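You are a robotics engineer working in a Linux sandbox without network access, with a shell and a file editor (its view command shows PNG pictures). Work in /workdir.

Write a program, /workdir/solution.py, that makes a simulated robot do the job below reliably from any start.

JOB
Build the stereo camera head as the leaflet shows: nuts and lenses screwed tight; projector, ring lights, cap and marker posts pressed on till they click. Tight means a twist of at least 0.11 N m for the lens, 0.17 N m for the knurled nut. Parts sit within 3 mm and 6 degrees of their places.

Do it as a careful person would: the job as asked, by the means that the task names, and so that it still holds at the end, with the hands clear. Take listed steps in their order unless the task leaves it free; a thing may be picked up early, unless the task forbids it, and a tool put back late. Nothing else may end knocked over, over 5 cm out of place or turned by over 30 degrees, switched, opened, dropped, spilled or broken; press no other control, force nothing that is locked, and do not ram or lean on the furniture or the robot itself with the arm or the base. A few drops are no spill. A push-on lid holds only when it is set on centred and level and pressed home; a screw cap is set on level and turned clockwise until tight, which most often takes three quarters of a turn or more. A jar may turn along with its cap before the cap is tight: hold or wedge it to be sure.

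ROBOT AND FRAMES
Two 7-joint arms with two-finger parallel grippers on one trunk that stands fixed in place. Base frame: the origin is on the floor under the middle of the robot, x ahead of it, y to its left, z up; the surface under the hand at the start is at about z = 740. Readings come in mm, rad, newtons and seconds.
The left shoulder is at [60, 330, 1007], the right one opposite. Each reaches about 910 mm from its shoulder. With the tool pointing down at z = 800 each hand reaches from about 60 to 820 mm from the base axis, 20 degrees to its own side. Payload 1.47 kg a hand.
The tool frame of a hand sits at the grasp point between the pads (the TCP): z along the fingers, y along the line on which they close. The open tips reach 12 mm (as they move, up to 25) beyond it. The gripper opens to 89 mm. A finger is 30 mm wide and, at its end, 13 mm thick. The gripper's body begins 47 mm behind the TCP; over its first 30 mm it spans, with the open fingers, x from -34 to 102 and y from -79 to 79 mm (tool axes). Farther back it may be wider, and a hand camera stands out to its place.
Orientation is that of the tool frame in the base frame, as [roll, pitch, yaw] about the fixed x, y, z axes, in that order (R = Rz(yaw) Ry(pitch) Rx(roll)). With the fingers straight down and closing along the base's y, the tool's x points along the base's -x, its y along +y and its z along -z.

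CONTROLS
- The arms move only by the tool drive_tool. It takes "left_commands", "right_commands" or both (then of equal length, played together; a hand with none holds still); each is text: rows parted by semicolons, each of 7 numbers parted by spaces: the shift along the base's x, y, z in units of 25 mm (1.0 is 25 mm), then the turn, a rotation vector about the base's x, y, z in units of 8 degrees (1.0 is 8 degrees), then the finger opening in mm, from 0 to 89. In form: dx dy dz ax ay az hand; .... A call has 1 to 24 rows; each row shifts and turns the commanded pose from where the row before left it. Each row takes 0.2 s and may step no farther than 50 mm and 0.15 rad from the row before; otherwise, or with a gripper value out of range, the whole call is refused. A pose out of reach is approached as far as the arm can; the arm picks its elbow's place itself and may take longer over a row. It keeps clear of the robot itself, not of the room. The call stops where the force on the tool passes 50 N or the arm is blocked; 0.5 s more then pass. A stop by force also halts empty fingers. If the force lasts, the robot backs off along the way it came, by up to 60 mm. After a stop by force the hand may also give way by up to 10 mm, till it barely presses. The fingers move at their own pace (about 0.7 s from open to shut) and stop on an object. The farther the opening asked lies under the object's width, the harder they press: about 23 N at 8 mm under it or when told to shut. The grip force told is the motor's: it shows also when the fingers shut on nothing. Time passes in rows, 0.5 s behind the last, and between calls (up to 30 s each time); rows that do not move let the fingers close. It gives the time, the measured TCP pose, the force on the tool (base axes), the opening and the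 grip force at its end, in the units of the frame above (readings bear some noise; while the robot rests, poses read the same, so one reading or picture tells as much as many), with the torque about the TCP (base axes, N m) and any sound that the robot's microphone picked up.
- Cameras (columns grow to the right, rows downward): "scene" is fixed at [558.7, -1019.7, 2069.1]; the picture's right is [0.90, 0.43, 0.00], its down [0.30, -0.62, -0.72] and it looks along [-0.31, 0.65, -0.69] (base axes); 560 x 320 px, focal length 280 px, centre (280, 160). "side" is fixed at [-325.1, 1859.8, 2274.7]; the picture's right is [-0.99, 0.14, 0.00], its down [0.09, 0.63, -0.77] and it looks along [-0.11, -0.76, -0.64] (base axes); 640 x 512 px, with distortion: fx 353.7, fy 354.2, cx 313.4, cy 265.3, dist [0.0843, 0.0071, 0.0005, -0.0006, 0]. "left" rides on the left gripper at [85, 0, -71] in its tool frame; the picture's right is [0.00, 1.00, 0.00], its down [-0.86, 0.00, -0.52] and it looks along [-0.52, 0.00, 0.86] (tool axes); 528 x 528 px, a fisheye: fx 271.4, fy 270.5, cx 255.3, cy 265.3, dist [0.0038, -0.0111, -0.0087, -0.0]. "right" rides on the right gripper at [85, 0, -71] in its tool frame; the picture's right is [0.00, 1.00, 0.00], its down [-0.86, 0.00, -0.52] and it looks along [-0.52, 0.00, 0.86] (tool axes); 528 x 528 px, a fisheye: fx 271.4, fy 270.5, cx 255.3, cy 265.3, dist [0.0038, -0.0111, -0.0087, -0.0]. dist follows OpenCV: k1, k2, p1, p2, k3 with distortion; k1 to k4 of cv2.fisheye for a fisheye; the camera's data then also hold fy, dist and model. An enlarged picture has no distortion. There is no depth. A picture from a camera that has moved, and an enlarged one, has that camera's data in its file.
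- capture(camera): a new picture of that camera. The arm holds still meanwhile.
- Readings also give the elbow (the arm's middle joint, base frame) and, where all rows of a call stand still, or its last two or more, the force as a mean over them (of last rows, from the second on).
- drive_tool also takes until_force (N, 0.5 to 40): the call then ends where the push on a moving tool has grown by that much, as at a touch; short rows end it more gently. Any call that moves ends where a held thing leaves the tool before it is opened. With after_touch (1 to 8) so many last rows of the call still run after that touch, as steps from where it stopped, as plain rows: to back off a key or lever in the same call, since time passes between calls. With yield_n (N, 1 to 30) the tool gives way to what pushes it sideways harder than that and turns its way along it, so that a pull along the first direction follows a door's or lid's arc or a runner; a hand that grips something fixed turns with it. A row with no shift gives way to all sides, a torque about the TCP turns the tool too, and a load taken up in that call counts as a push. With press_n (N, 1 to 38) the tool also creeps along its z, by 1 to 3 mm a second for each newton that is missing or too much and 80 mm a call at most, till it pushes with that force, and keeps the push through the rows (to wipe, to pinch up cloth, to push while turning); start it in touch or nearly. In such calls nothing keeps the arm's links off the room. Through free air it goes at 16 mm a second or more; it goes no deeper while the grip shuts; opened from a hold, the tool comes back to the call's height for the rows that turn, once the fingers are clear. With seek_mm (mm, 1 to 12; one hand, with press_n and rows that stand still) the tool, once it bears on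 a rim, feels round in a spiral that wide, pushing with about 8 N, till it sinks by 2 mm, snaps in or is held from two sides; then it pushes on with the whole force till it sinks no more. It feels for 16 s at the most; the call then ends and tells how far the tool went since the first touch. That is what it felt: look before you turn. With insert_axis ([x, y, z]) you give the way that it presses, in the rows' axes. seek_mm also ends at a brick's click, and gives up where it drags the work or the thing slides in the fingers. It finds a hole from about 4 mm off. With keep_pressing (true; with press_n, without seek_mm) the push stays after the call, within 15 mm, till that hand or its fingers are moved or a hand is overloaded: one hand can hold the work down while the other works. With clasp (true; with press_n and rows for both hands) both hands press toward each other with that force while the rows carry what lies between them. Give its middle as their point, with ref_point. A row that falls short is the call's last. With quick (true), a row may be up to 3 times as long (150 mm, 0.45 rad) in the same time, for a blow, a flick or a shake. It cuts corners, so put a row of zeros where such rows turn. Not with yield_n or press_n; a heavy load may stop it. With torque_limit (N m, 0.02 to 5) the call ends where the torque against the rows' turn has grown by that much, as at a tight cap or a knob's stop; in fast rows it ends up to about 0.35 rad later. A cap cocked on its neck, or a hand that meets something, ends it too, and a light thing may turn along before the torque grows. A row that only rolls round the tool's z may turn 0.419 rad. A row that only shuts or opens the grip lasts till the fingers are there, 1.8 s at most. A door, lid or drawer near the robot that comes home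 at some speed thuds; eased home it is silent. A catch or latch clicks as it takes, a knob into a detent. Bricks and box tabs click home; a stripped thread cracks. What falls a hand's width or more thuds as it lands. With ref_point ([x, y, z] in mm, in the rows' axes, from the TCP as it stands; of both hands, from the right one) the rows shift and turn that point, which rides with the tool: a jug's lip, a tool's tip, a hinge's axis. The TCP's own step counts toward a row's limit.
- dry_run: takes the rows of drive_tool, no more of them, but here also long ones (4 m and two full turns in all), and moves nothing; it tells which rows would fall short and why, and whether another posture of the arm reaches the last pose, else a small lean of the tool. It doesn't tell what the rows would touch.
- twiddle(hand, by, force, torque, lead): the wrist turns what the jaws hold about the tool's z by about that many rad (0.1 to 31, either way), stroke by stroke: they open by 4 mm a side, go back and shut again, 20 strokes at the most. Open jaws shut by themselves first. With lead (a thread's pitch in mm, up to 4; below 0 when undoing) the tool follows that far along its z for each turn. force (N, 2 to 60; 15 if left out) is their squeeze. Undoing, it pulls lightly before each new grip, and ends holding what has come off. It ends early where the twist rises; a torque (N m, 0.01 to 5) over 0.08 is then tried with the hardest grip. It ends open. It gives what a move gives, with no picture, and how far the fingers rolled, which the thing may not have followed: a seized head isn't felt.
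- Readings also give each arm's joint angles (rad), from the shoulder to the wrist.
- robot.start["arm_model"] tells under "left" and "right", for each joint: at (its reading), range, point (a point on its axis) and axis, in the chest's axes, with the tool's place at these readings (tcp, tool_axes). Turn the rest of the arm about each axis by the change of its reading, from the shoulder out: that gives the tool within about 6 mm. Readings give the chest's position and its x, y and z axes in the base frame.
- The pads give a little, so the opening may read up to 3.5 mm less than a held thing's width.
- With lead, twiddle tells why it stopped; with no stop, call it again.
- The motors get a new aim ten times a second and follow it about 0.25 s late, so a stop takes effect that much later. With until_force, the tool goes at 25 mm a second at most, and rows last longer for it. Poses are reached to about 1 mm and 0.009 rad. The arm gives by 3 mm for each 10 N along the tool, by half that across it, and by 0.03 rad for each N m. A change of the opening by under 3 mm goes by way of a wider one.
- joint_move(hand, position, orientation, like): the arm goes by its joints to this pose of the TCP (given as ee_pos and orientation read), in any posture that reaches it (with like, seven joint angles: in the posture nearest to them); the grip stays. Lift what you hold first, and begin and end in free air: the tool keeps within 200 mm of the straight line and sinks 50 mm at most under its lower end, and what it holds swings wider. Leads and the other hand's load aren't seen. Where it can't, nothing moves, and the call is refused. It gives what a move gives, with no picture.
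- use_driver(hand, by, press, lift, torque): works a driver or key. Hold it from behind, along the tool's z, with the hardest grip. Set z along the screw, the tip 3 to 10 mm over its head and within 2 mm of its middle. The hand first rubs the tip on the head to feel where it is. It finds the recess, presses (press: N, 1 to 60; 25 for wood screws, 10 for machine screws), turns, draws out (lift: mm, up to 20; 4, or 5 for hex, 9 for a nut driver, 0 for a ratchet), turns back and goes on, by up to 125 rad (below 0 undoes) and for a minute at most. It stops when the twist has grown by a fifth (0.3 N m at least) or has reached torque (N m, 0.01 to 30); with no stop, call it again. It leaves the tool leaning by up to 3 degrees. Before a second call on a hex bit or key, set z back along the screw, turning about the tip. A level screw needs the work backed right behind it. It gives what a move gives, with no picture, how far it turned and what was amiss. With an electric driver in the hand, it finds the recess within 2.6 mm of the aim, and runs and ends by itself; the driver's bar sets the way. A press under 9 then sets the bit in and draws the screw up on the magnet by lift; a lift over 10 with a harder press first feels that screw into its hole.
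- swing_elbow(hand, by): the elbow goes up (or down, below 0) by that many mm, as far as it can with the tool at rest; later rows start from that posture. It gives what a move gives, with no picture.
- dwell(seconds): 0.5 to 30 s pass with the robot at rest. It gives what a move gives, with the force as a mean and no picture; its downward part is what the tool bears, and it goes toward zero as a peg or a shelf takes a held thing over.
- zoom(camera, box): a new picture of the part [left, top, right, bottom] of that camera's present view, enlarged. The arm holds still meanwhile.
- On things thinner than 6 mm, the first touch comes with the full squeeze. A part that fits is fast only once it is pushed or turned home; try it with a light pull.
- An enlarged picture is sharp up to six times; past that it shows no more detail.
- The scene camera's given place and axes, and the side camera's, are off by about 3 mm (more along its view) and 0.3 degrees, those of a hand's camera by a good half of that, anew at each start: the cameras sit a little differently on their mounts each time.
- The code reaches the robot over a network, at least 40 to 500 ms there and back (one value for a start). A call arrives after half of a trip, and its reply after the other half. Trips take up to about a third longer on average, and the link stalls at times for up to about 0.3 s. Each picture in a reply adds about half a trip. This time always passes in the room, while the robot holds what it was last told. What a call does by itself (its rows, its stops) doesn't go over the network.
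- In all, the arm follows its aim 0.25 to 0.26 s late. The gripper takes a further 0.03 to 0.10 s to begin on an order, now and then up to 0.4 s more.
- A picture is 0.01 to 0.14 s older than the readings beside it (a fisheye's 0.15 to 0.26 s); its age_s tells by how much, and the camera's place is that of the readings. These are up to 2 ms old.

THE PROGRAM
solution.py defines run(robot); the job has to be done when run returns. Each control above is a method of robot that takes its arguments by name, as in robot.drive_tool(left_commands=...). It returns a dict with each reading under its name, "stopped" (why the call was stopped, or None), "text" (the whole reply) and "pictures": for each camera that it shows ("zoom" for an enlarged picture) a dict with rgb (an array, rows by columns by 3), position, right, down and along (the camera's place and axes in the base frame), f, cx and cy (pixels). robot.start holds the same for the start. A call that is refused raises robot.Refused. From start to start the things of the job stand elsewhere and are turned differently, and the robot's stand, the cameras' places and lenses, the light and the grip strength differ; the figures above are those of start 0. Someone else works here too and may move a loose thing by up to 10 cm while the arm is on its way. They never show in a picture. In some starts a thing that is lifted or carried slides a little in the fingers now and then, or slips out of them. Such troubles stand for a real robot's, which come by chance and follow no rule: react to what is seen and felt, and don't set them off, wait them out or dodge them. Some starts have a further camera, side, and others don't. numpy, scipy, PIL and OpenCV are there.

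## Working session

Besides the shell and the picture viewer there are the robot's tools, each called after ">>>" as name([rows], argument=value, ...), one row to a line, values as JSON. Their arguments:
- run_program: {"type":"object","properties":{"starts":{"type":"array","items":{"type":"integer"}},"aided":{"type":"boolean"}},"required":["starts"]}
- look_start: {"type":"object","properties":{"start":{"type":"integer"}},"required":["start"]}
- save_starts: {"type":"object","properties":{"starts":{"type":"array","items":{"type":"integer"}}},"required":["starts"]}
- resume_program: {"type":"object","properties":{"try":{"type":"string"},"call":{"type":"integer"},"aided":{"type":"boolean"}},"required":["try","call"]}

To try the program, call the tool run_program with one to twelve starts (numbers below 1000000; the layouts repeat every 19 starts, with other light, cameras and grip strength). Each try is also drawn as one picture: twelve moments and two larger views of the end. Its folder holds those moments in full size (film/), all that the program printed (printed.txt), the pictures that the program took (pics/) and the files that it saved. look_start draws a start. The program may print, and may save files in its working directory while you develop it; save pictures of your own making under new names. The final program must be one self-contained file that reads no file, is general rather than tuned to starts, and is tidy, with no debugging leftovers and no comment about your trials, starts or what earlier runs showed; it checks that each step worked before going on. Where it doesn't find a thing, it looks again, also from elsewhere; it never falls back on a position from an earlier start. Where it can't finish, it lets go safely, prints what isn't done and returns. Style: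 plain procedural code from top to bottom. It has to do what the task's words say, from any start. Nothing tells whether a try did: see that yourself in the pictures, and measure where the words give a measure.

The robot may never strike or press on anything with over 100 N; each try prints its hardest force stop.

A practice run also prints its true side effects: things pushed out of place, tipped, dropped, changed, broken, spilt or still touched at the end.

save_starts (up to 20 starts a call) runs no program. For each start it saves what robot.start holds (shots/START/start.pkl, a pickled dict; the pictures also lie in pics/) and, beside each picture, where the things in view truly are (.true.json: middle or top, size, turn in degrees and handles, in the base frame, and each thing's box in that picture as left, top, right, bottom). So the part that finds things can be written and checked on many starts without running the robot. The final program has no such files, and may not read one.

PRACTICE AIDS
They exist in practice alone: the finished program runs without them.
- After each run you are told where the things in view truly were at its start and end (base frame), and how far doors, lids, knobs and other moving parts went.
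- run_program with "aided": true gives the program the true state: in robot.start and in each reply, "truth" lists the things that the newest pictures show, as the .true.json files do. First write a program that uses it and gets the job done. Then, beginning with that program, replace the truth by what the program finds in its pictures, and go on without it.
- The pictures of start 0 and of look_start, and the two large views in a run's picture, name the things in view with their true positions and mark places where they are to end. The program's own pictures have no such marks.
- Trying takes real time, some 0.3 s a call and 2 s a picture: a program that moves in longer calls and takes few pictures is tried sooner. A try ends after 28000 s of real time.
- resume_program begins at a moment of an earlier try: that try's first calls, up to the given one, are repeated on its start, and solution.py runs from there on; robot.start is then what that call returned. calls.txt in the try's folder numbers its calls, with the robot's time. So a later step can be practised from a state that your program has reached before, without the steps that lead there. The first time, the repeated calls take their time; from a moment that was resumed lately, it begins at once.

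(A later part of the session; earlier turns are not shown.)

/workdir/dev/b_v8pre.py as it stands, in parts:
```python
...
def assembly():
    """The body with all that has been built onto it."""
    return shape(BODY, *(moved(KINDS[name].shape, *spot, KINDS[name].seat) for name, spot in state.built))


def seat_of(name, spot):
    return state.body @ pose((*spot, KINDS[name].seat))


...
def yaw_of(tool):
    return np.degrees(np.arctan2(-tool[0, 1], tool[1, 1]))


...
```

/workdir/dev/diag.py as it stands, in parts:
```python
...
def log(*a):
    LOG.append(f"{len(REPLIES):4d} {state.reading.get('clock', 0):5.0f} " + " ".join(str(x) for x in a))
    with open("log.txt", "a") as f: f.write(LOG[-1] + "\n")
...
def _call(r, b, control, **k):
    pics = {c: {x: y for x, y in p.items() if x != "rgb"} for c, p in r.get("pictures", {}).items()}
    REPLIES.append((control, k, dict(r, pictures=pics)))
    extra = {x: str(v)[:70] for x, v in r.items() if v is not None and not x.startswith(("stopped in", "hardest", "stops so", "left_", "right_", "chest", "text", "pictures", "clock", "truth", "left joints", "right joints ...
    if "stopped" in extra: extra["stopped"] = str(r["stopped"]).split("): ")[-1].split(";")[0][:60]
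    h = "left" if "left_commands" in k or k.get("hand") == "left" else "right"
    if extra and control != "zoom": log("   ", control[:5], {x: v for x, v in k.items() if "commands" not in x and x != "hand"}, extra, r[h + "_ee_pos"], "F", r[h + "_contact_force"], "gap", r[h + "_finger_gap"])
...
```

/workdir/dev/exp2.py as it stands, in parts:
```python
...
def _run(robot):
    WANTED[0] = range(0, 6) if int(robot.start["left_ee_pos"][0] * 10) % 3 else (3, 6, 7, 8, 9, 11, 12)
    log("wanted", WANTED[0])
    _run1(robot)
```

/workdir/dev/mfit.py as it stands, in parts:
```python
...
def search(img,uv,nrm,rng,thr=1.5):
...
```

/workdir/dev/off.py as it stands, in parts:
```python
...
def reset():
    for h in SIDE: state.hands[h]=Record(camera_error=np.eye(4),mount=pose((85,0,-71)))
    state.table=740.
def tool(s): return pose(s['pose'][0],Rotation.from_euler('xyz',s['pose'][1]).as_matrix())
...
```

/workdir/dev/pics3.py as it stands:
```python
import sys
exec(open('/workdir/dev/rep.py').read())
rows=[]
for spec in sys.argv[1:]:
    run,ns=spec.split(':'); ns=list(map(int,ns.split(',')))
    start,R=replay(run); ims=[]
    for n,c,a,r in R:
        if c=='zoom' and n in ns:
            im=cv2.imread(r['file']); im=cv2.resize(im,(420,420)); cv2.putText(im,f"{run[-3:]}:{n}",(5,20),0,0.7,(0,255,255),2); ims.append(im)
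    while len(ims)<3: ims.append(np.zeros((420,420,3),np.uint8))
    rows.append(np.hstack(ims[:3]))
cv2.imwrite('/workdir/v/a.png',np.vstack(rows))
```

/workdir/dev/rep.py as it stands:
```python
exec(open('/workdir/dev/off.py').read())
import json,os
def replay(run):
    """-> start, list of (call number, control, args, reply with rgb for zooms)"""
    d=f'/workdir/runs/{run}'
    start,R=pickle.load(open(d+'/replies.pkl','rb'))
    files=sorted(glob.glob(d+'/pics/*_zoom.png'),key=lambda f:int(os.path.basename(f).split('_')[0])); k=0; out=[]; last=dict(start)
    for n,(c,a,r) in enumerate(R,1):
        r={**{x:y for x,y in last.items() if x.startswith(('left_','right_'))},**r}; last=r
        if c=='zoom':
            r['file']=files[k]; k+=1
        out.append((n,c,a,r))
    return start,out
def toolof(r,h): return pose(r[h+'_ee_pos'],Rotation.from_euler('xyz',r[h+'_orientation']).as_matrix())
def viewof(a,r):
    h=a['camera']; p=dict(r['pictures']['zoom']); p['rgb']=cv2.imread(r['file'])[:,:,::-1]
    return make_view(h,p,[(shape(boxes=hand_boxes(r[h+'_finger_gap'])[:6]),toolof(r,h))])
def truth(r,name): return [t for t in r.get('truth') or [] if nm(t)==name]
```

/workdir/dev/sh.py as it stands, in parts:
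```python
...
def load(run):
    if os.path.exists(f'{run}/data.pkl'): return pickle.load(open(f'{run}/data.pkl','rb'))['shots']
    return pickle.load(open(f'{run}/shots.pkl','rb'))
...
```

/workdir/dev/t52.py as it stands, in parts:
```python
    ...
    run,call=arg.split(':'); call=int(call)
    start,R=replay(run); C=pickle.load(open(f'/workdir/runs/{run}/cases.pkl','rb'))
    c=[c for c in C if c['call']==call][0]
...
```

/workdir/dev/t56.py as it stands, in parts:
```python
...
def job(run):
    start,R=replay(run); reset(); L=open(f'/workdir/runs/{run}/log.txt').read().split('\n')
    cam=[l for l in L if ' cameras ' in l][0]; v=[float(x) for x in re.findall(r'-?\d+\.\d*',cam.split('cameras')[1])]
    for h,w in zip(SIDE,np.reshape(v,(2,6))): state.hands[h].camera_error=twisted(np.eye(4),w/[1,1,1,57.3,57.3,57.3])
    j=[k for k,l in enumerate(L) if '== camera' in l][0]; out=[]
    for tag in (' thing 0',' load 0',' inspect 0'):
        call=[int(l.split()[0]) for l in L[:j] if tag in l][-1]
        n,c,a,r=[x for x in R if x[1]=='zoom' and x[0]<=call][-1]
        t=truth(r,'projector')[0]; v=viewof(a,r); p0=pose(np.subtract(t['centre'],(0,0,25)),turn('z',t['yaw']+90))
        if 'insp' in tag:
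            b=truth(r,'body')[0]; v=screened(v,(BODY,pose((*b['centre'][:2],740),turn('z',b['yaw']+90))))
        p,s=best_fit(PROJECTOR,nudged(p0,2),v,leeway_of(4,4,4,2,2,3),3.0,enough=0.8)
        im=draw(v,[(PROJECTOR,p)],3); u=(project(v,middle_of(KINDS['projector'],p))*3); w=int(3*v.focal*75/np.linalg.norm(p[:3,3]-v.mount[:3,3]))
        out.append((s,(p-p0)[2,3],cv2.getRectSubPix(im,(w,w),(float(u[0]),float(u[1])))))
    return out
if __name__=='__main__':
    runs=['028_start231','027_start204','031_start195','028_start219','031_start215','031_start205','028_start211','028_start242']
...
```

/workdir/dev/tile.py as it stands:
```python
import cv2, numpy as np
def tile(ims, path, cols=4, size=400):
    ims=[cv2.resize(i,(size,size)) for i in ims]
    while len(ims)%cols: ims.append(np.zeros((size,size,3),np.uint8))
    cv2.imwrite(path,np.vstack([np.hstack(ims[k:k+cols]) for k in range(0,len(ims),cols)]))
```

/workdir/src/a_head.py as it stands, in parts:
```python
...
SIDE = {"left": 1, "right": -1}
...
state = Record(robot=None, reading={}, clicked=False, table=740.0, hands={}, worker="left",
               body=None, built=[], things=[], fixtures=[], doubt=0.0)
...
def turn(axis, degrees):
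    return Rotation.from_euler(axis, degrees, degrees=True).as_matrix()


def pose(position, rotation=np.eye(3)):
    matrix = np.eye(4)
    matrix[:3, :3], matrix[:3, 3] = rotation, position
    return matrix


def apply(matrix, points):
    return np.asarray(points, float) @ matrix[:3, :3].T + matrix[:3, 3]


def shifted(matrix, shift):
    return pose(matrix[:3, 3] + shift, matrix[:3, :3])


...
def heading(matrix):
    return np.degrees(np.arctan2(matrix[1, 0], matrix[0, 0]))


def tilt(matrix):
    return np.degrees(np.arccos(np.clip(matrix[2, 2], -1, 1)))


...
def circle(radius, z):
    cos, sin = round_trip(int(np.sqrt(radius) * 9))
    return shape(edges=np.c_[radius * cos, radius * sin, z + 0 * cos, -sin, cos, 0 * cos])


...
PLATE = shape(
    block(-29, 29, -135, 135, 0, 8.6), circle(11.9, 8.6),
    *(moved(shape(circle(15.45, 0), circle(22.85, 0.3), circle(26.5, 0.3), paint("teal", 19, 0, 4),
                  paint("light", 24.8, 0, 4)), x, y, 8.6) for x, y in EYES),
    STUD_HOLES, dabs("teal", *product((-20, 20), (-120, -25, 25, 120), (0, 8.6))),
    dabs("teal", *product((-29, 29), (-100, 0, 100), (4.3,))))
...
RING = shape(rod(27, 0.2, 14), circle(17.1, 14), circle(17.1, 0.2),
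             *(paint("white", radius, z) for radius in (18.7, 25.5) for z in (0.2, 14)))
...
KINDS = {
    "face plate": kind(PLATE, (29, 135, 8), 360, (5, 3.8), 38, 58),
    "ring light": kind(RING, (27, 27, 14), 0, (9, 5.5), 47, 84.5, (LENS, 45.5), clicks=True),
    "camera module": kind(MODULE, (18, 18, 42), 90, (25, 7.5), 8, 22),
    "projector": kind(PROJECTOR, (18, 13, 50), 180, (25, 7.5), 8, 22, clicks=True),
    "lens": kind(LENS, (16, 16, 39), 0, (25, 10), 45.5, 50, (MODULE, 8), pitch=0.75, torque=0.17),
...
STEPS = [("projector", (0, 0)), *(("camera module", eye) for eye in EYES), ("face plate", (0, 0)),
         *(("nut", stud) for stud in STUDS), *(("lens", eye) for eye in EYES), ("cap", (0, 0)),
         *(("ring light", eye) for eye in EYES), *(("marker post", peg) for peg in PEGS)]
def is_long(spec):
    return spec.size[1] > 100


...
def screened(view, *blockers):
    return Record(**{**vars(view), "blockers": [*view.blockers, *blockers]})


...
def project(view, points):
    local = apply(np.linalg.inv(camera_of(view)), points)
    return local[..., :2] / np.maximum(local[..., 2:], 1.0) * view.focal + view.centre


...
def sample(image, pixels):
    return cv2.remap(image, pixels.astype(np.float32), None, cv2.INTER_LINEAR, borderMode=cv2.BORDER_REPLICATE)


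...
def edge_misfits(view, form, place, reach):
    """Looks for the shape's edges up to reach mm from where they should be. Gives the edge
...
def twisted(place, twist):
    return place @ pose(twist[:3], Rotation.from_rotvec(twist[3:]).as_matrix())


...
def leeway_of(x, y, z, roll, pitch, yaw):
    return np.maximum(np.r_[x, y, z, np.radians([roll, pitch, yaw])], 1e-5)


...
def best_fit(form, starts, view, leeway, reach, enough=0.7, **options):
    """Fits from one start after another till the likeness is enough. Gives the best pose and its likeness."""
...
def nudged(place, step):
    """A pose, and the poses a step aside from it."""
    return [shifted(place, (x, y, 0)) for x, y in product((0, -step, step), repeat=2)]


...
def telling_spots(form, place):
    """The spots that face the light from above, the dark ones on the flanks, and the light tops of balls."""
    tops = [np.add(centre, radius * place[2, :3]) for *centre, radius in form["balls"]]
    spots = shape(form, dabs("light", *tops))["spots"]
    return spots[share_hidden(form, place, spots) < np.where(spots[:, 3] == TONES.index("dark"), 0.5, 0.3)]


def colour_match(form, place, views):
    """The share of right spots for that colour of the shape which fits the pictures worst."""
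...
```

```bash
cd /workdir; export OMP_NUM_THREADS=1; sed -n 139,156p runs/032_start311/calls.txt | cut -c1-250; ls runs/032_start311/film; python3 - <<'E'
exec(open('/workdir/dev/rep.py').read())
start,R=replay('032_start311')
for n,c,a,r in R:
    if 136<=n<=152:
        print(n,c,round(r['clock'],1),r.get('left_ee_pos'),np.degrees(r.get('left_orientation')).round(),r.get('left_contact_force'),r.get('left_finger_gap'),r.get('stopped'),r.get('heard'), str(a.get('left_commands'))[:150], str(a.get('left_commands')).count(';')+1)
E
python3 dev/pics3.py 032_start311:139,141,152 032_start311:153,154,155
```

```text
139 270.9 s zoom
140 273.3 s drive_tool
141 273.6 s zoom
142 275.5 s drive_tool
143 276.7 s drive_tool
144 277.9 s drive_tool
145 278.9 s drive_tool
146 281.5 s drive_tool
147 284.3 s dwell
148 287.3 s drive_tool
149 290.4 s drive_tool
150 292.0 s drive_tool
151 293.1 s drive_tool
152 298.7 s drive_tool
153 301.5 s drive_tool
154 301.8 s zoom
155 302.2 s zoom
156 302.7 s zoom
00_0s.png
01_75s.png
02_124s.png
03_196s.png
04_277s.png
05_439s.png
06_620s.png
07_901s.png
08_1056s.png
09_1308s.png
10_1534s.png
11_1773s.png
136 drive_tool 265.6 [494.6, 91.4, 835.5] [180.   0. -90.] [-0.3, -0.3, 0.5] 73.5 None None 0.0000 0.0000 0.1728 0.0000 0.0000 0.0000 74.0000 1
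137 drive_tool 269.2 [404.5, 104.0, 834.0] [180.   7.   0.] [0.7, -0.1, -0.5] 36.9 None None -0.2783 0.0413 -0.0055 0.0662 0.0034 0.8632 37.0000;-0.2789 0.0436 0.0000 0.0653 0.0113 0.8632 37.0000;-0.2789 0.0436 0.0000 0.0634 0.0191 0.8632 37.0 14
138 drive_tool 270.6 [404.9, 103.8, 814.2] [180.   7.   0.] [0.0, 0.0, 0.1] 36.9 None None -0.0024 0.0067 -0.4353 0.0023 -0.0034 -0.0021 37.0000;-0.0024 0.0067 -0.4353 0.0023 -0.0034 -0.0021 37.0000;0.0000 0.0000 0.0000 0.0000 0.0000 0.0000  3Traceback (most recent call last):
  File "<stdin>", line 5, in <module>
KeyError: 'clock'
```

View /workdir/v/a.png

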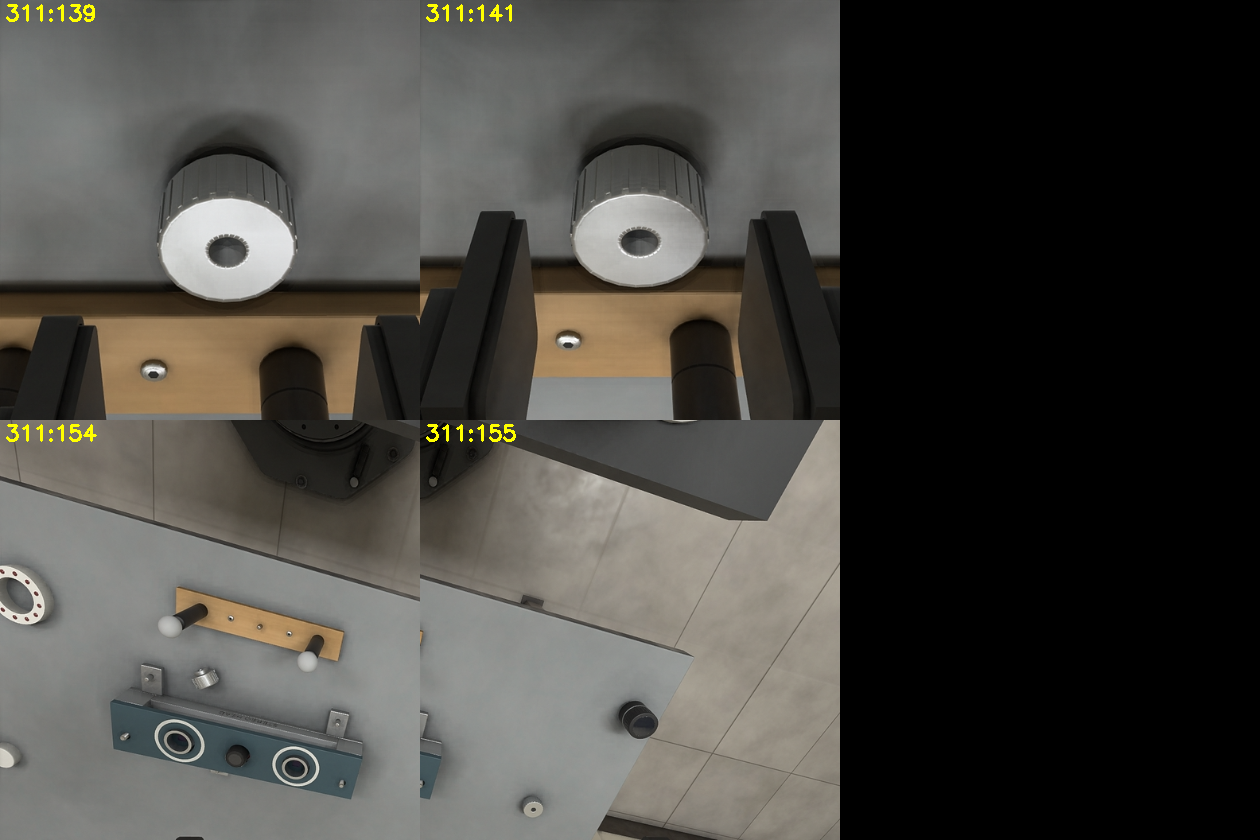

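```bash
cd /workdir; export OMP_NUM_THREADS=1; python3 - <<'E'
exec(open('/workdir/dev/rep.py').read())
start,R=replay('032_start311')
for n,c,a,r in R:
    if 140<=n<=152 and c!='zoom':
        print(n,c,round(r['clock'],1),r.get('left_ee_pos'),np.degrees(r.get('left_orientation')).round(),r.get('left_contact_force'),r.get('left_torque'),r.get('left_finger_gap'),r.get('stopped'),r.get('heard'), str(a.get('left_commands'))[:60], str(a.get('left_commands')).count(';')+1)
        if n==146: print(r['text'][:700])
E
python3 - <<'E'
import cv2
im=cv2.imread('/workdir/runs/032_start311/film/04_277s.png'); print(im.shape)
E
```

```text
140 drive_tool 273.3 [402.5, 104.5, 787.7] [180.   7.   0.] [-0.6, 0.0, 0.3] [0.0, 0.02, -0.01] 36.9 None None -0.0087 -0.0045 -0.1446 0.0004 -0.0010 -0.0001 37.0000;-0.00 7
142 drive_tool 275.5 [402.9, 104.7, 771.7] [180.   7.   0.] [-0.3, -0.7, -0.2] [0.01, -0.01, -0.03] 36.9 None None -0.0001 0.0012 -0.1526 0.0007 0.0014 -0.0001 37.0000;-0.0001 4
143 drive_tool 276.7 [402.1, 105.6, 769.3] [180.   7.   0.] [-0.7, 0.2, 0.7] [0.02, -0.01, 0.04] 36.9 None None -0.0013 -0.0017 -0.0554 0.0014 0.0028 -0.0002 37.0000;-0.001 2
144 drive_tool 277.9 [402.2, 105.6, 769.4] [180.   7.   0.] [-0.4, -0.1, -0.2] [-0.03, 0.04, -0.01] 24.3 None None 0.0000 0.0000 0.0000 0.0000 0.0000 0.0000 14.8000 1
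145 drive_tool 278.9 [402.1, 105.2, 769.4] [180.   7.   0.] [-0.4, -1.1, -0.3] [-0.01, 0.01, 0.02] 24.3 None None 0.0000 0.0000 0.0000 0.0000 0.0000 0.0000 19.8000 1
146 drive_tool 281.5 [401.8, 104.7, 862.6] [180.   7.   0.] [-0.1, 0.2, -0.7] [0.03, 0.01, 0.01] 19.5 stopped in row 5 (left hand): the held thing left the tool; the commanded pose is now the measured one thud, thud 0.0000 0.0000 0.7561 0.0000 0.0000 0.0000 19.8000;0.0000 0.0 5
clock: 281.5
left_ee_pos: [401.8, 104.7, 862.6]
left_orientation: [3.14, 0.122, 0.0]
left_contact_force: [-0.1, 0.2, -0.7]
left_torque: [0.03, 0.01, 0.01]
left_finger_gap: 19.5
left_finger_force: 0.2
left_joint angles: [-0.246, 0.033, 0.801, 2.318, 0.054, 0.904, 0.52]
left_elbow: [113.2, 304.5, 1300.4]
right_ee_pos: [379.9, -349.3, 1001.7]
right_orientation: [-3.141, 0.0, 1.918]
right_contact_force: [-0.7, -1.0, 0.3]
right_torque: [0.02, -0.01, 0.01]
right_finger_gap: 69.8
right_finger_force: 0.1
right_joint angles: [-0.028, -0.538, -0.026, 2.436, -0.016, 1.243, -1.965]
right_elbow: [-47.1, -327.8, 1287.0]
left joints allow a turn about the tool's z of: [3.491, -2.443]
chest position: [-0.1,
147 dwell 284.3 [401.7, 104.7, 862.6] [180.   7.   0.] [-0.4, -0.7, -0.4] [0.0, -0.01, 0.0] 19.5 None None None 1
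148 drive_tool 287.3 [402.0, 104.6, 812.4] [180.   7.   0.] [-0.1, -0.5, 1.1] [0.0, 0.01, -0.04] 19.5 None None 0.0000 0.0000 -0.1867 0.0000 0.0000 0.0000 19.8000;0.0000 0. 11
149 drive_tool 290.4 [401.8, 104.7, 812.2] [180.   7.   0.] [-0.6, -0.7, -0.2] [0.01, 0.01, -0.05] 88.4 None None 0.0000 0.0000 0.0000 0.0000 0.0000 0.0000 89.0000;0.0000 0.0 8
150 drive_tool 292.0 [401.3, 105.0, 840.7] [180.   7.   0.] [0.0, 0.2, -0.1] [0.0, 0.05, -0.02] 88.4 None None -0.0000 0.0005 0.3000 0.0000 0.0000 0.0000 89.0000;-0.0000 0 4
151 drive_tool 293.1 [401.3, 105.1, 854.3] [180.   7.   0.] [0.1, 0.7, -0.2] [-0.03, 0.04, -0.01] 88.4 None None 0.0000 0.0000 0.5261 0.0000 0.0000 0.0000 89.0000 1
152 drive_tool 298.7 [314.6, 205.9, 1118.7] [ 180.   -0. -165.] [-0.2, 0.0, 0.8] [0.01, -0.01, -0.02] 88.4 None None -0.1466 0.1711 0.0049 -0.0018 -0.0372 -0.8968 89.0000;-0.150 24
(400, 640, 3)
```

View /workdir/runs/032_start311/film/04_277s.png

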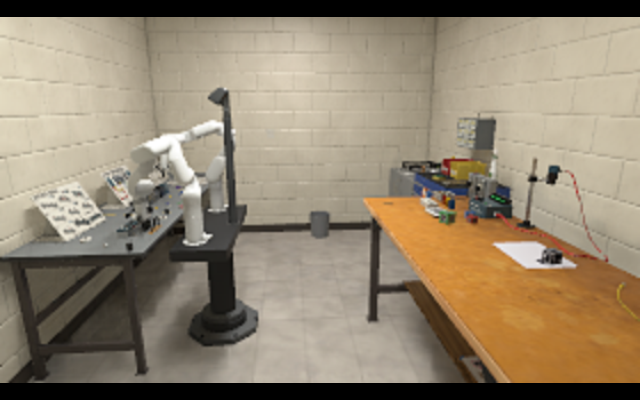

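```bash
cd /workdir; export OMP_NUM_THREADS=1; cat dev/rep.py; python3 dev/pics3.py 032_start309:342,368,384 032_start309:434,355,356
```

```text
exec(open('/workdir/dev/off.py').read())
import json,os
def replay(run):
    """-> start, list of (call number, control, args, reply with rgb for zooms)"""
    d=f'/workdir/runs/{run}'
    start,R=pickle.load(open(d+'/replies.pkl','rb'))
    files=sorted(glob.glob(d+'/pics/*_zoom.png'),key=lambda f:int(os.path.basename(f).split('_')[0])); k=0; out=[]; last=dict(start)
    for n,(c,a,r) in enumerate(R,1):
        r={**{x:y for x,y in last.items() if x.startswith(('left_','right_'))},**r}; last=r
        if c=='zoom':
            r['file']=files[k]; k+=1
        out.append((n,c,a,r))
    return start,out
def toolof(r,h): return pose(r[h+'_ee_pos'],Rotation.from_euler('xyz',r[h+'_orientation']).as_matrix())
def viewof(a,r):
    h=a['camera']; p=dict(r['pictures']['zoom']); p['rgb']=cv2.imread(r['file'])[:,:,::-1]
    return make_view(h,p,[(shape(boxes=hand_boxes(r[h+'_finger_gap'])[:6]),toolof(r,h))])
def truth(r,name): return [t for t in r.get('truth') or [] if nm(t)==name]
```

View /workdir/v/a.png

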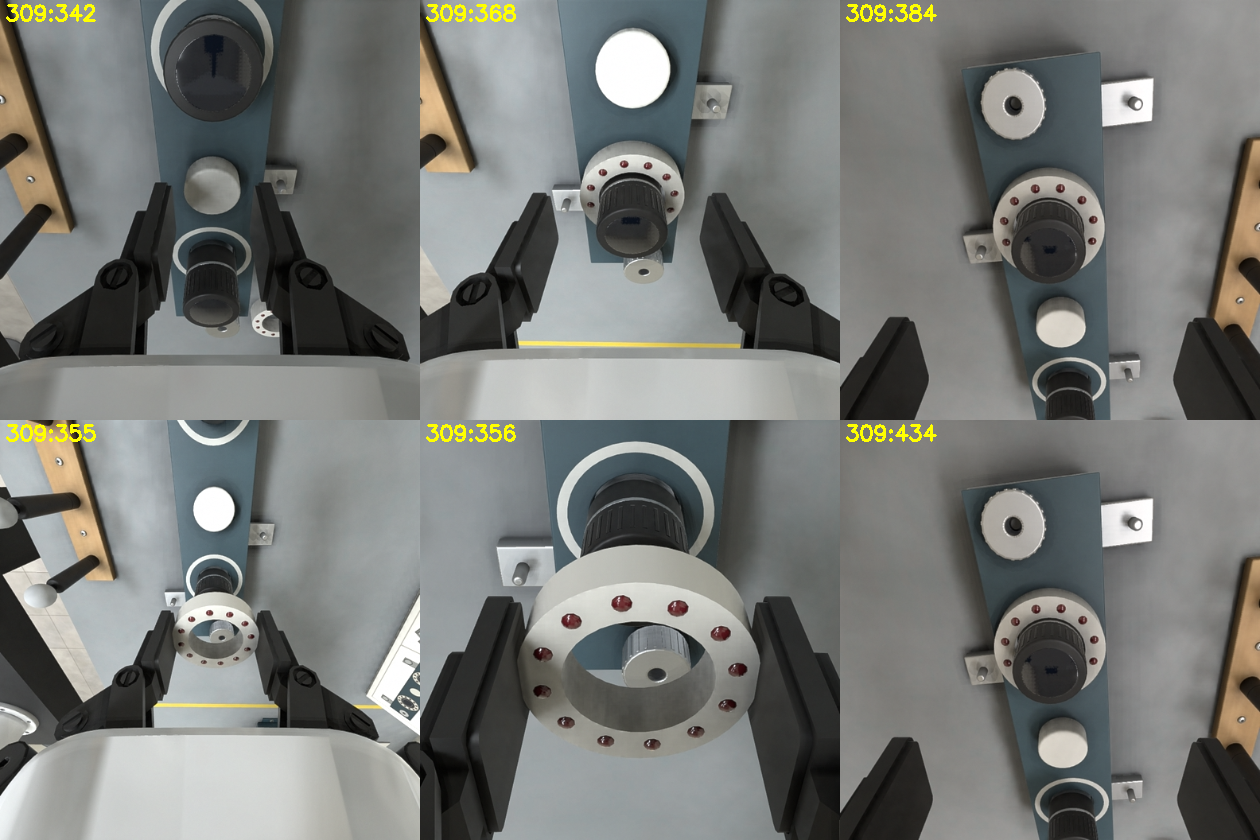

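```bash
cd /workdir; export OMP_NUM_THREADS=1; cat dev/off.py | head -40; cat > dev/t57.py <<'E'
exec(open('/workdir/dev/rep.py').read())
import re
run='032_start309'
start,R=replay(run); reset()
C=pickle.load(open(f'/workdir/runs/{run}/cases.pkl','rb'))[0]
for h in SIDE: state.hands[h].camera_error=C['errors'][h]
state.built=C['built']; state.body=C['body']; print(state.body[:3,3],heading(state.body),state.built)
ims=[]
for call in (368,384):
    n,c,a,r=R[call-1]; v=viewof(a,r)
    seat=seat_of('ring light',(0,-64))
    vs=screened(v,(RING,seat))
    for st in nudged(state.body,8):
        p,s=best_fit(assembly(),[st],vs,leeway_of(10,10,0.1,0,0,3),6.0); print(call,round(s,2),(p-state.body)[:3,3],round(heading(p),2))
    p,s=best_fit(assembly(),nudged(state.body,8),vs,leeway_of(10,10,0.1,0,0,3),6.0,enough=0.58)
    pts,_,mis,cl=edge_misfits(vs,assembly(),p,0.7)
    im=np.ascontiguousarray(v.image.astype(np.uint8)); im=cv2.resize(im,None,fx=2,fy=2)
    for u,m,k in zip(project(v,pts),mis,cl):
        g=k/(1+(m/0.4)**4); cv2.circle(im,(int(2*u[0]),int(2*u[1])),3,(int(255*(1-g)),int(255*g),0),-1)
    ims.append(im)
    print(v.grey, colour_match(RING,seat,[v]), colour_match(RING,seat,[screened(v,(assembly(),state.body))]))
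    sp=telling_spots(RING,seat); print(sample(v.image,project(v,apply(seat,sp[:,:3]))[None])[0].mean(1)/v.grey.mean())
tile(ims,'/workdir/v/a.png',2,800)
E
python3 dev/t57.py
```

```text
import sys,pickle,time,glob; sys.path.insert(0,'/workdir/dev')
exec(open('/workdir/src/a_head.py').read()+open('/workdir/src/b_head.py').read())
from tile import tile
NAME={"stereo head body":"body","dot projector":"projector","diffuser cap":"cap","knurled nut":"nut"}
def nm(t): return NAME.get(t['name'],t['name'])
def reset():
    for h in SIDE: state.hands[h]=Record(camera_error=np.eye(4),mount=pose((85,0,-71)))
    state.table=740.
def tool(s): return pose(s['pose'][0],Rotation.from_euler('xyz',s['pose'][1]).as_matrix())
def mk(s): return make_view(s['hand'],s['pic'],[(shape(boxes=hand_boxes(s['gap'])[:6]),tool(s))])
def data(r): return pickle.load(open(r+'/data.pkl','rb'))
def truths(D):
    T={}
    for t in D['start']['truth']+[t for s in D['shots'][:8] for t in s['truth']]:
        if nm(t) in KINDS: T[(nm(t),tuple(t['centre']))]=t
    return list(T.values())
def tpose(t):
    n=nm(t); return pose((t['centre'][0],t['centre'][1],748 if n=='marker post' else 740),turn('z',t['yaw']+90))
def draw(view,items,k=1):
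    im=cv2.resize(np.clip(view.image[:,:,::-1],0,255).astype(np.uint8),None,fx=k,fy=k)
    for form,place in items:
        p,a,m,c=edge_misfits(view,form,place,0.7)
        for u,w in zip(project(view,p),c): cv2.circle(im,tuple(np.round(((u+.5)*k-.5)*16).astype(int)),20,(0,255,0) if w>.5 else (0,0,255),-1,cv2.LINE_AA,4)
    return im
RUNS=[f'/workdir/runs/019_start{n}' for n in (4,6,7,8,9,10,11,12,15)]
def calibrated(r):
    D=data(r); V=[mk(s) for s in D['shots']]; T=truths(D); reset()
    tb=tpose([t for t in T if nm(t)=='body'][0])
    b=fit_cameras([V[i] for i in list(range(8))+[8,9,10,12,13,14]],shifted(tb,(1,-1,0)))
    return D,V,T,b,tb
np.set_printoptions(precision=2,suppress=True,linewidth=200)
[491.4   90.81 740.  ] 1.228256942207055 [('projector', (0, 0)), ('camera module', (0, -64)), ('camera module', (0, 64)), ('face plate', (0, 0)), ('nut', (8, -120.3)), ('nut', (8, 120.3)), ('lens', (0, -64)), ('lens', (0, 64)), ('cap', (0, 0))]
368 0.47 [ 2.83 -0.32  0.13] 1.1
368 0.42 [ 2.87 -1.23  0.12] 1.1
368 0.31 [2.79 3.42 0.04] 0.92
368 0.19 [-6.05 -1.04 -0.  ] 1.83
368 0.14 [-8.26 -6.23  0.01] 2.1
368 0.15 [-6.88  7.17 -0.  ] 0.82
368 0.37 [ 2.66 -0.07  0.01] 3.47
368 0.35 [ 2.93 -1.71  0.03] 2.25
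368 0.18 [ 8.61  6.39 -0.01] 0.74
[158.35 162.46 162.42] 0.27710682 0.4433709
[0.37 1.13 1.3  0.34 0.71 0.33 0.2  0.34 1.11 1.35 1.18 0.6  0.82 0.28 0.26 0.33]
384 0.81 [-0.    0.   -0.01] 1.23
384 0.32 [ 0.23 -4.74 -0.01] 1.09
384 0.31 [-0.12  4.   -0.  ] 1.29
384 0.29 [-4.72  0.03 -0.03] 1.67
384 0.17 [-6.26 -7.98 -0.03] 1.21
384 0.16 [-6.53  6.54 -0.  ] 1.4
384 0.28 [ 5.55 -0.06 -0.03] 0.82
384 0.2 [ 6.5  -7.97 -0.01] 0.82
384 0.17 [ 6.56  7.09 -0.03] 0.86
[130.4  129.79 127.22] 0.465713 0.7451408
[0.37 0.31 0.32 0.95 1.18 1.15 1.03 0.88 1.05 0.35 0.41 1.41 1.47 1.43 1.41 1.26]
```

View /workdir/v/a.png

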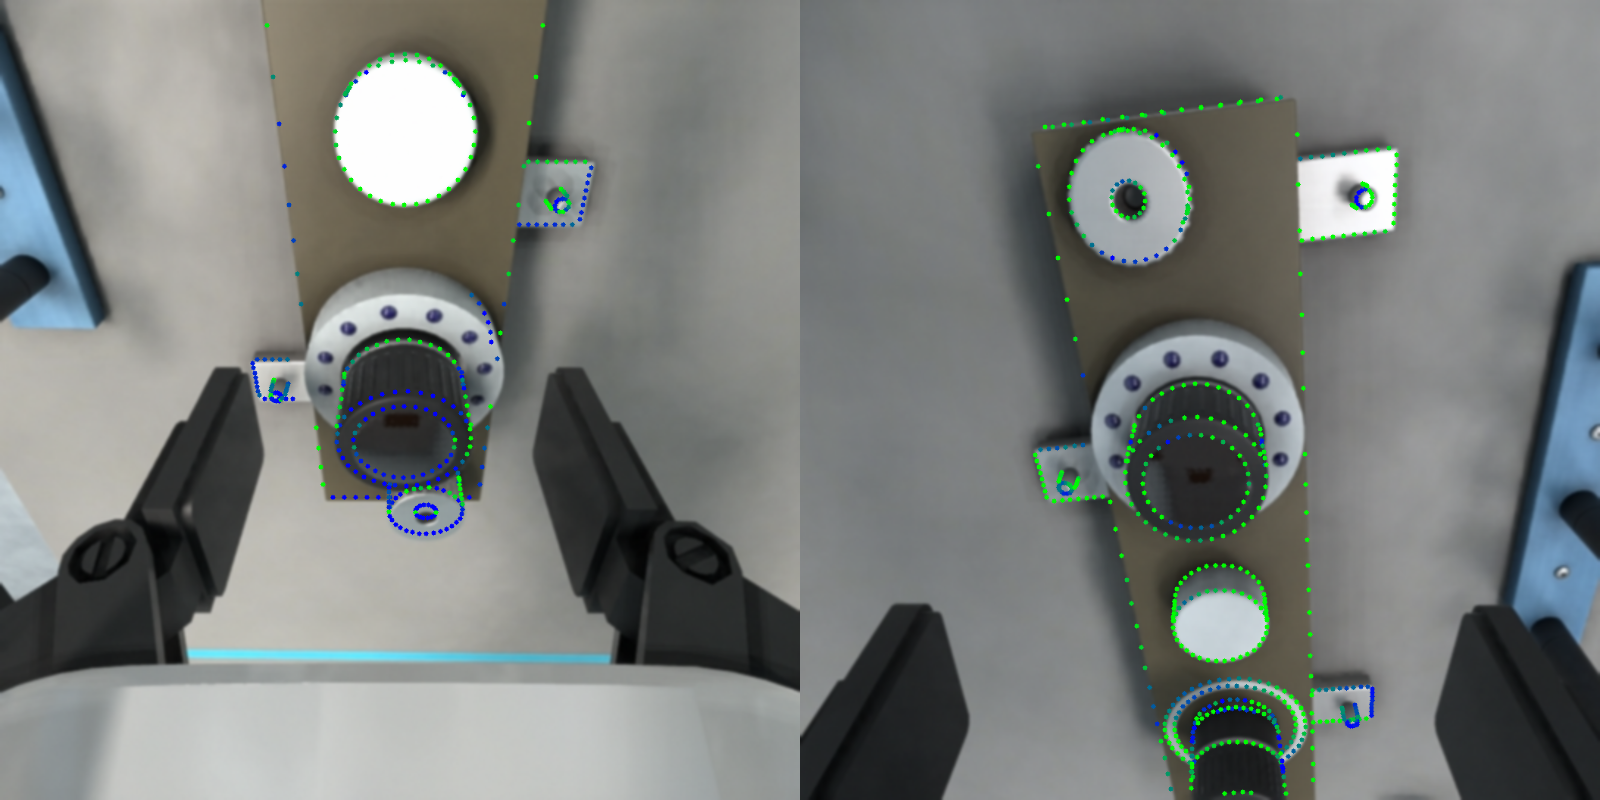

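```bash
cd /workdir; export OMP_NUM_THREADS=1; grep -h " cameras " runs/032_*/log.txt | cut -c1-140; python3 - <<'E'
import glob,re,numpy as np
for tag in ('body','thing','load','inspect','seat'):
    S=[]
    for f in sorted(glob.glob('/workdir/runs/032_*/log.txt')):
        L=open(f).read().split('\n')
        if '309' in f: L=L[:219]
        S+=[float(m.group(1)) for l in L for m in [re.search(rf'   {tag} (0\.\d+)',l)] if m]
    print(tag,len(S),np.sort(S)[:12],np.median(S))
H={}
for f in sorted(glob.glob('/workdir/runs/032_*/log.txt')):
    L=open(f).read().split('\n')
    if '309' in f: L=L[:219]
    last=None
    for l in L:
        if ' == ' in l:
            if last: H.setdefault(step,[]).append(last)
            step=l.split('== ')[1].split(' (')[0]; last=None
        m=re.search(r'inspect \S+ height (-?[\d.]+)',l)
        if m: last=float(m.group(1))
for k,v in H.items(): print(k,np.sort(v))
E
cat > dev/t58.py <<'E'
exec(open('/workdir/dev/rep.py').read())
run='032_start309'
start,R=replay(run); reset()
C=pickle.load(open(f'/workdir/runs/{run}/cases.pkl','rb'))[0]
for h in SIDE: state.hands[h].camera_error=C['errors'][h]
state.built=C['built']; state.body=shifted(C['body'],(2,0,0))
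for call in (368,384,342,355):
    n,c,a,r=R[call-1]; v=viewof(a,r)
    seat=seat_of('ring light',(0,-64))
    vs=screened(v,(RING,seat))
    for lw in (leeway_of(10,10,0.1,0,0,3),leeway_of(10,10,2,0,0,3),leeway_of(10,10,2,0.3,0.3,3)):
        p,s=best_fit(assembly(),nudged(state.body,8),vs,lw,6.0,enough=0.58); print(call,a['camera'],round(s,2),(p-state.body)[:3,3],round(heading(p),2),round(tilt(p),2))
E
python3 dev/t58.py
```

```text
  31    68 cameras [array([ 0.8,  0. , -3.6, -0.1,  0.1, -0.1]), array([ 0.5, -0.5, -0.4,  0.1, -0. , -0.1])]
  30    69 cameras [array([ 0. , -0.3,  0.8,  0. ,  0.1, -0. ]), array([ 1.7,  1.3,  1.4, -0. , -0.1,  0. ])]
  31    73 cameras [array([-1.2,  1.9, -1.5,  0.1, -0. ,  0. ]), array([ 1.8,  1.9,  0.4, -0.1,  0. , -0. ])]
  31    80 cameras [array([-1.2,  1.1, -1.9,  0. ,  0.1, -0.1]), array([ 1.6, -0. , -4.4, -0.1,  0.1,  0. ])]
  30    77 cameras [array([ 0.6,  1.6, -0.1, -0.2,  0. , -0. ]), array([ 1.4, -1.1, -2.8,  0. , -0.1,  0. ])]
  31    72 cameras [array([ 0.2,  1.8, -1.5, -0.1,  0. , -0.2]), array([ 0.1,  1.1, -1.3,  0. , -0.1,  0. ])]
  30    73 cameras [array([-0.4, -1.5,  1.4,  0.1, -0. , -0. ]), array([ 0.6, -0.7,  2. ,  0. ,  0.1,  0.2])]
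  31    75 cameras [array([-0.1, -0.1,  1.3,  0. ,  0. ,  0. ]), array([ 1.1, -0.7, -1. , -0.1, -0. ,  0. ])]
  31    70 cameras [array([-0.7,  0.6, -0.5,  0.1,  0.1,  0. ]), array([-0. ,  0.8, -2.2,  0.2, -0.1,  0. ])]
  31    68 cameras [array([ 1. ,  0.5, -2.7, -0.1, -0.1, -0. ]), array([ 0.5,  0.8, -2. , -0. ,  0. ,  0. ])]
body 310 [0.5  0.52 0.55 0.57 0.59 0.59 0.59 0.6  0.61 0.61 0.61 0.61] 0.76
thing 379 [0.64 0.66 0.66 0.67 0.67 0.68 0.68 0.68 0.69 0.69 0.69 0.69] 0.8
load 135 [0.58 0.66 0.67 0.69 0.69 0.69 0.69 0.69 0.7  0.7  0.7  0.7 ] 0.76
inspect 175 [0.54 0.61 0.62 0.63 0.64 0.65 0.65 0.65 0.66 0.66 0.66 0.66] 0.76
seat 135 [0.   0.45 0.48 0.49 0.5  0.51 0.51 0.51 0.51 0.51 0.52 0.52] 0.7
projector [0.4 0.6 0.7 0.8 1.  1.  1.  1.1 1.1 1.1]
camera module [-1.2 -0.3 -0.2 -0.2 -0.1  0.2  0.3  0.3  0.4  0.5  0.5  0.5  0.6  0.6
  0.7  0.8  0.9]
face plate [0.2 0.2 0.2 0.3 0.3 0.4 0.6 0.6 0.7 0.8]
nut [-0.7 -0.4 -0.3 -0.3 -0.2 -0.1  0.1  0.1  0.3  0.4  0.4  0.6  0.8  0.8
  0.9  1.2  1.4  1.4  1.4  2.3]
lens [-0.7 -0.7 -0.6 -0.6 -0.4 -0.4 -0.3 -0.3 -0.2 -0.1  0.1  0.1  0.1  0.2
  0.2  0.3  0.7  0.7  1.2]
cap [-0.3 -0.1 -0.1  0.1  0.2  0.2  0.3  0.4  0.4  0.4]
ring light [-1.2 -1.  -0.8 -0.7 -0.2 -0.1 -0.1 -0.1  0.6  0.6  0.7  0.9  0.9  1.2
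  1.3  1.8]
marker post [-0.8 -0.3 -0.1  0.1  0.2  0.6  0.6  0.8  0.8  1.   1.1  1.1  1.1  1.4
  1.4  1.4  1.5]
368 right 0.42 [ 0.81 -1.2   0.12] 1.12 0.0
368 right 0.78 [0.7  0.15 2.11] 1.06 0.0
368 right 0.77 [0.75 0.16 2.13] 1.06 0.06
384 left 0.81 [-2.   -0.   -0.01] 1.23 0.0
384 left 0.81 [-2.    0.02 -0.04] 1.23 0.0
384 left 0.82 [-1.85  0.   -0.02] 1.2 0.16
342 right 0.67 [-0.75 -0.03  0.13] 1.21 0.0
342 right 0.83 [-0.87  0.67  1.41] 1.22 0.0
342 right 0.84 [-0.98  0.8   1.52] 1.2 0.15
355 right 0.68 [-0.97  0.94  0.05] 1.14 0.0
355 right 0.69 [-1.02  1.05  0.45] 1.16 0.0
355 right 0.69 [-1.1   1.22  0.77] 1.19 0.19
```

```bash
cd /workdir; export OMP_NUM_THREADS=1 OPENBLAS_NUM_THREADS=1; cat > dev/t59.py <<'E'
exec(open('/workdir/dev/rep.py').read())
import re, multiprocessing as mp
def tp(t,name): return pose(np.subtract(t['centre'],(0,0,KINDS[name].size[2]/2)),turn('z',t['yaw']+90))
def job(run):
    start,R=replay(run); reset(); L=open(f'/workdir/runs/{run}/log.txt').read().split('\n')
    cam=[l for l in L if ' cameras ' in l][0]; v=[float(x) for x in re.findall(r'-?\d+\.\d*',cam.split('cameras')[1])]
    for h,w in zip(SIDE,np.reshape(v,(2,6))): state.hands[h].camera_error=twisted(np.eye(4),w/[1,1,1,57.3,57.3,57.3])
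    k=-1; out=[]; rng=np.random.default_rng(0)
    for l in L:
        if ' == ' in l: k+=1
        if '   seat ' not in l: continue
        name,spot=STEPS[k]; spec=KINDS[name]; state.built=STEPS[:k]; call=int(l.split()[0])
        n,c,a,r=R[call-1]; view=viewof(a,r); wide=view if is_long(spec) else viewof(*R[call-2][2:])
        rw=r if is_long(spec) else R[call-2][3]
        b=truth(rw,'body') or truth(r,'body'); T=truth(r,name)
        if not b or not T: continue
        b=b[0]; tb=pose((*b['centre'][:2],740),turn('z',b['yaw']+90)); tool=toolof(r,a['camera'])
        t=min(T,key=lambda t:np.linalg.norm(t['centre']-tool[:3,3])); th=tp(t,name)
        held,s=best_fit(spec.shape,nudged(th,2),view,leeway_of(4,4,4,3,3,3),3.0,enough=0.75)
        if s<0.6: continue
        row=[]
        for z in (0.1,2):
            p,s=best_fit(assembly(),nudged(shifted(tb,(*rng.normal(0,1,2),0)),8),screened(wide,(spec.shape,held)),leeway_of(10,10,z,0,0,3),6.0,enough=0.58)
            seat=p@pose((*spot,0)); sh=np.zeros(3); s2=np.nan
            if spec.base:
                form,h=spec.base; e=p@pose((*spot,h))
                q,s2=best_fit(form,[e],screened(view,(spec.shape,held),(PLATE,p@pose((0,0,38)))),leeway_of(.6,.6,0,0,0,0),1.5)
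                if s2>0.4: sh=(q-e)[:3,3]
            err=(seat[:3,3]+sh-held[:3,3])-((tb@pose((*spot,0)))[:3,3]-th[:3,3])
            ax=turn('z',yaw_of(tool)); row.append([s,s2,p[2,3]-740,*(sh@ax)[:2],*(err@ax)[:2]])
        out.append((name,row))
    return out
if __name__=='__main__':
    runs=[os.path.basename(d) for d in sorted(glob.glob('/workdir/runs/031_*'))]
    with mp.Pool(2) as P: O=sum(P.map(job,runs),[])
    for name in KINDS:
        A=np.array([r for n,r in O if n==name])
        if len(A):
            for i in (0,1): print(f"{name:14s}",len(A),i,'score',A[:,i,0].mean().round(2),A[:,i,0].min().round(2),'base',A[:,i,1].mean().round(2),'dz',A[:,i,2].mean().round(2),A[:,i,2].std().round(2),'shift rms',np.sqrt((A[:,i,3:5]**2).mean(0)),'err mean',A[:,i,5:].mean(0),'rms',np.sqrt((A[:,i,5:]**2).mean(0)))
E
timeout 560 python3 dev/t59.py
```

```text
face plate     10 0 score 0.84 0.76 base nan dz 0.06 0.04 shift rms [0. 0.] err mean [0.21 0.1 ] rms [0.62 0.64]
face plate     10 1 score 0.85 0.81 base nan dz 0.49 0.34 shift rms [0. 0.] err mean [0.17 0.16] rms [0.61 0.47]
ring light     20 0 score 0.82 0.74 base 0.68 dz 0.02 0.02 shift rms [0.27 0.5 ] err mean [ 0.22 -0.07] rms [0.5 0.7]
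ring light     20 1 score 0.82 0.74 base 0.69 dz 0.28 0.3 shift rms [0.31 0.54] err mean [ 0.16 -0.07] rms [0.41 0.69]
camera module  20 0 score 0.81 0.73 base nan dz 0.05 0.02 shift rms [0. 0.] err mean [-0.77  0.01] rms [0.87 0.34]
camera module  20 1 score 0.83 0.74 base nan dz 0.49 0.23 shift rms [0. 0.] err mean [-0.78 -0.  ] rms [0.88 0.34]
projector      10 0 score 0.77 0.73 base nan dz 0.1 0.05 shift rms [0. 0.] err mean [-0.29 -0.28] rms [0.43 0.41]
projector      10 1 score 0.79 0.74 base nan dz 0.47 0.25 shift rms [0. 0.] err mean [-0.4  -0.27] rms [0.5  0.39]
lens           21 0 score 0.78 0.7 base 0.77 dz 0.04 0.02 shift rms [0.58 0.58] err mean [ 0.34 -0.19] rms [0.52 0.6 ]
lens           21 1 score 0.78 0.7 base 0.77 dz 0.43 0.19 shift rms [0.51 0.61] err mean [ 0.15 -0.18] rms [0.43 0.6 ]
marker post    30 0 score 0.73 0.61 base 0.51 dz 0.06 0.06 shift rms [0.24 0.18] err mean [-0.45  0.06] rms [0.65 1.04]
marker post    30 1 score 0.75 0.68 base 0.51 dz 0.59 0.5 shift rms [0.28 0.24] err mean [-0.68  0.06] rms [0.86 1.04]
cap            10 0 score 0.76 0.67 base 0.59 dz 0.11 0.06 shift rms [0.43 0.18] err mean [ 0.17 -0.27] rms [0.58 0.5 ]
cap            10 1 score 0.78 0.73 base 0.6 dz 0.38 0.27 shift rms [0.48 0.15] err mean [ 0.12 -0.27] rms [0.49 0.49]
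nut            20 0 score 0.77 0.68 base 0.61 dz 0.04 0.02 shift rms [0.24 0.54] err mean [0.35 0.21] rms [0.6  0.65]
nut            20 1 score 0.78 0.68 base 0.61 dz 0.58 0.39 shift rms [0.37 0.59] err mean [0.04 0.2 ] rms [0.52 0.65]
```

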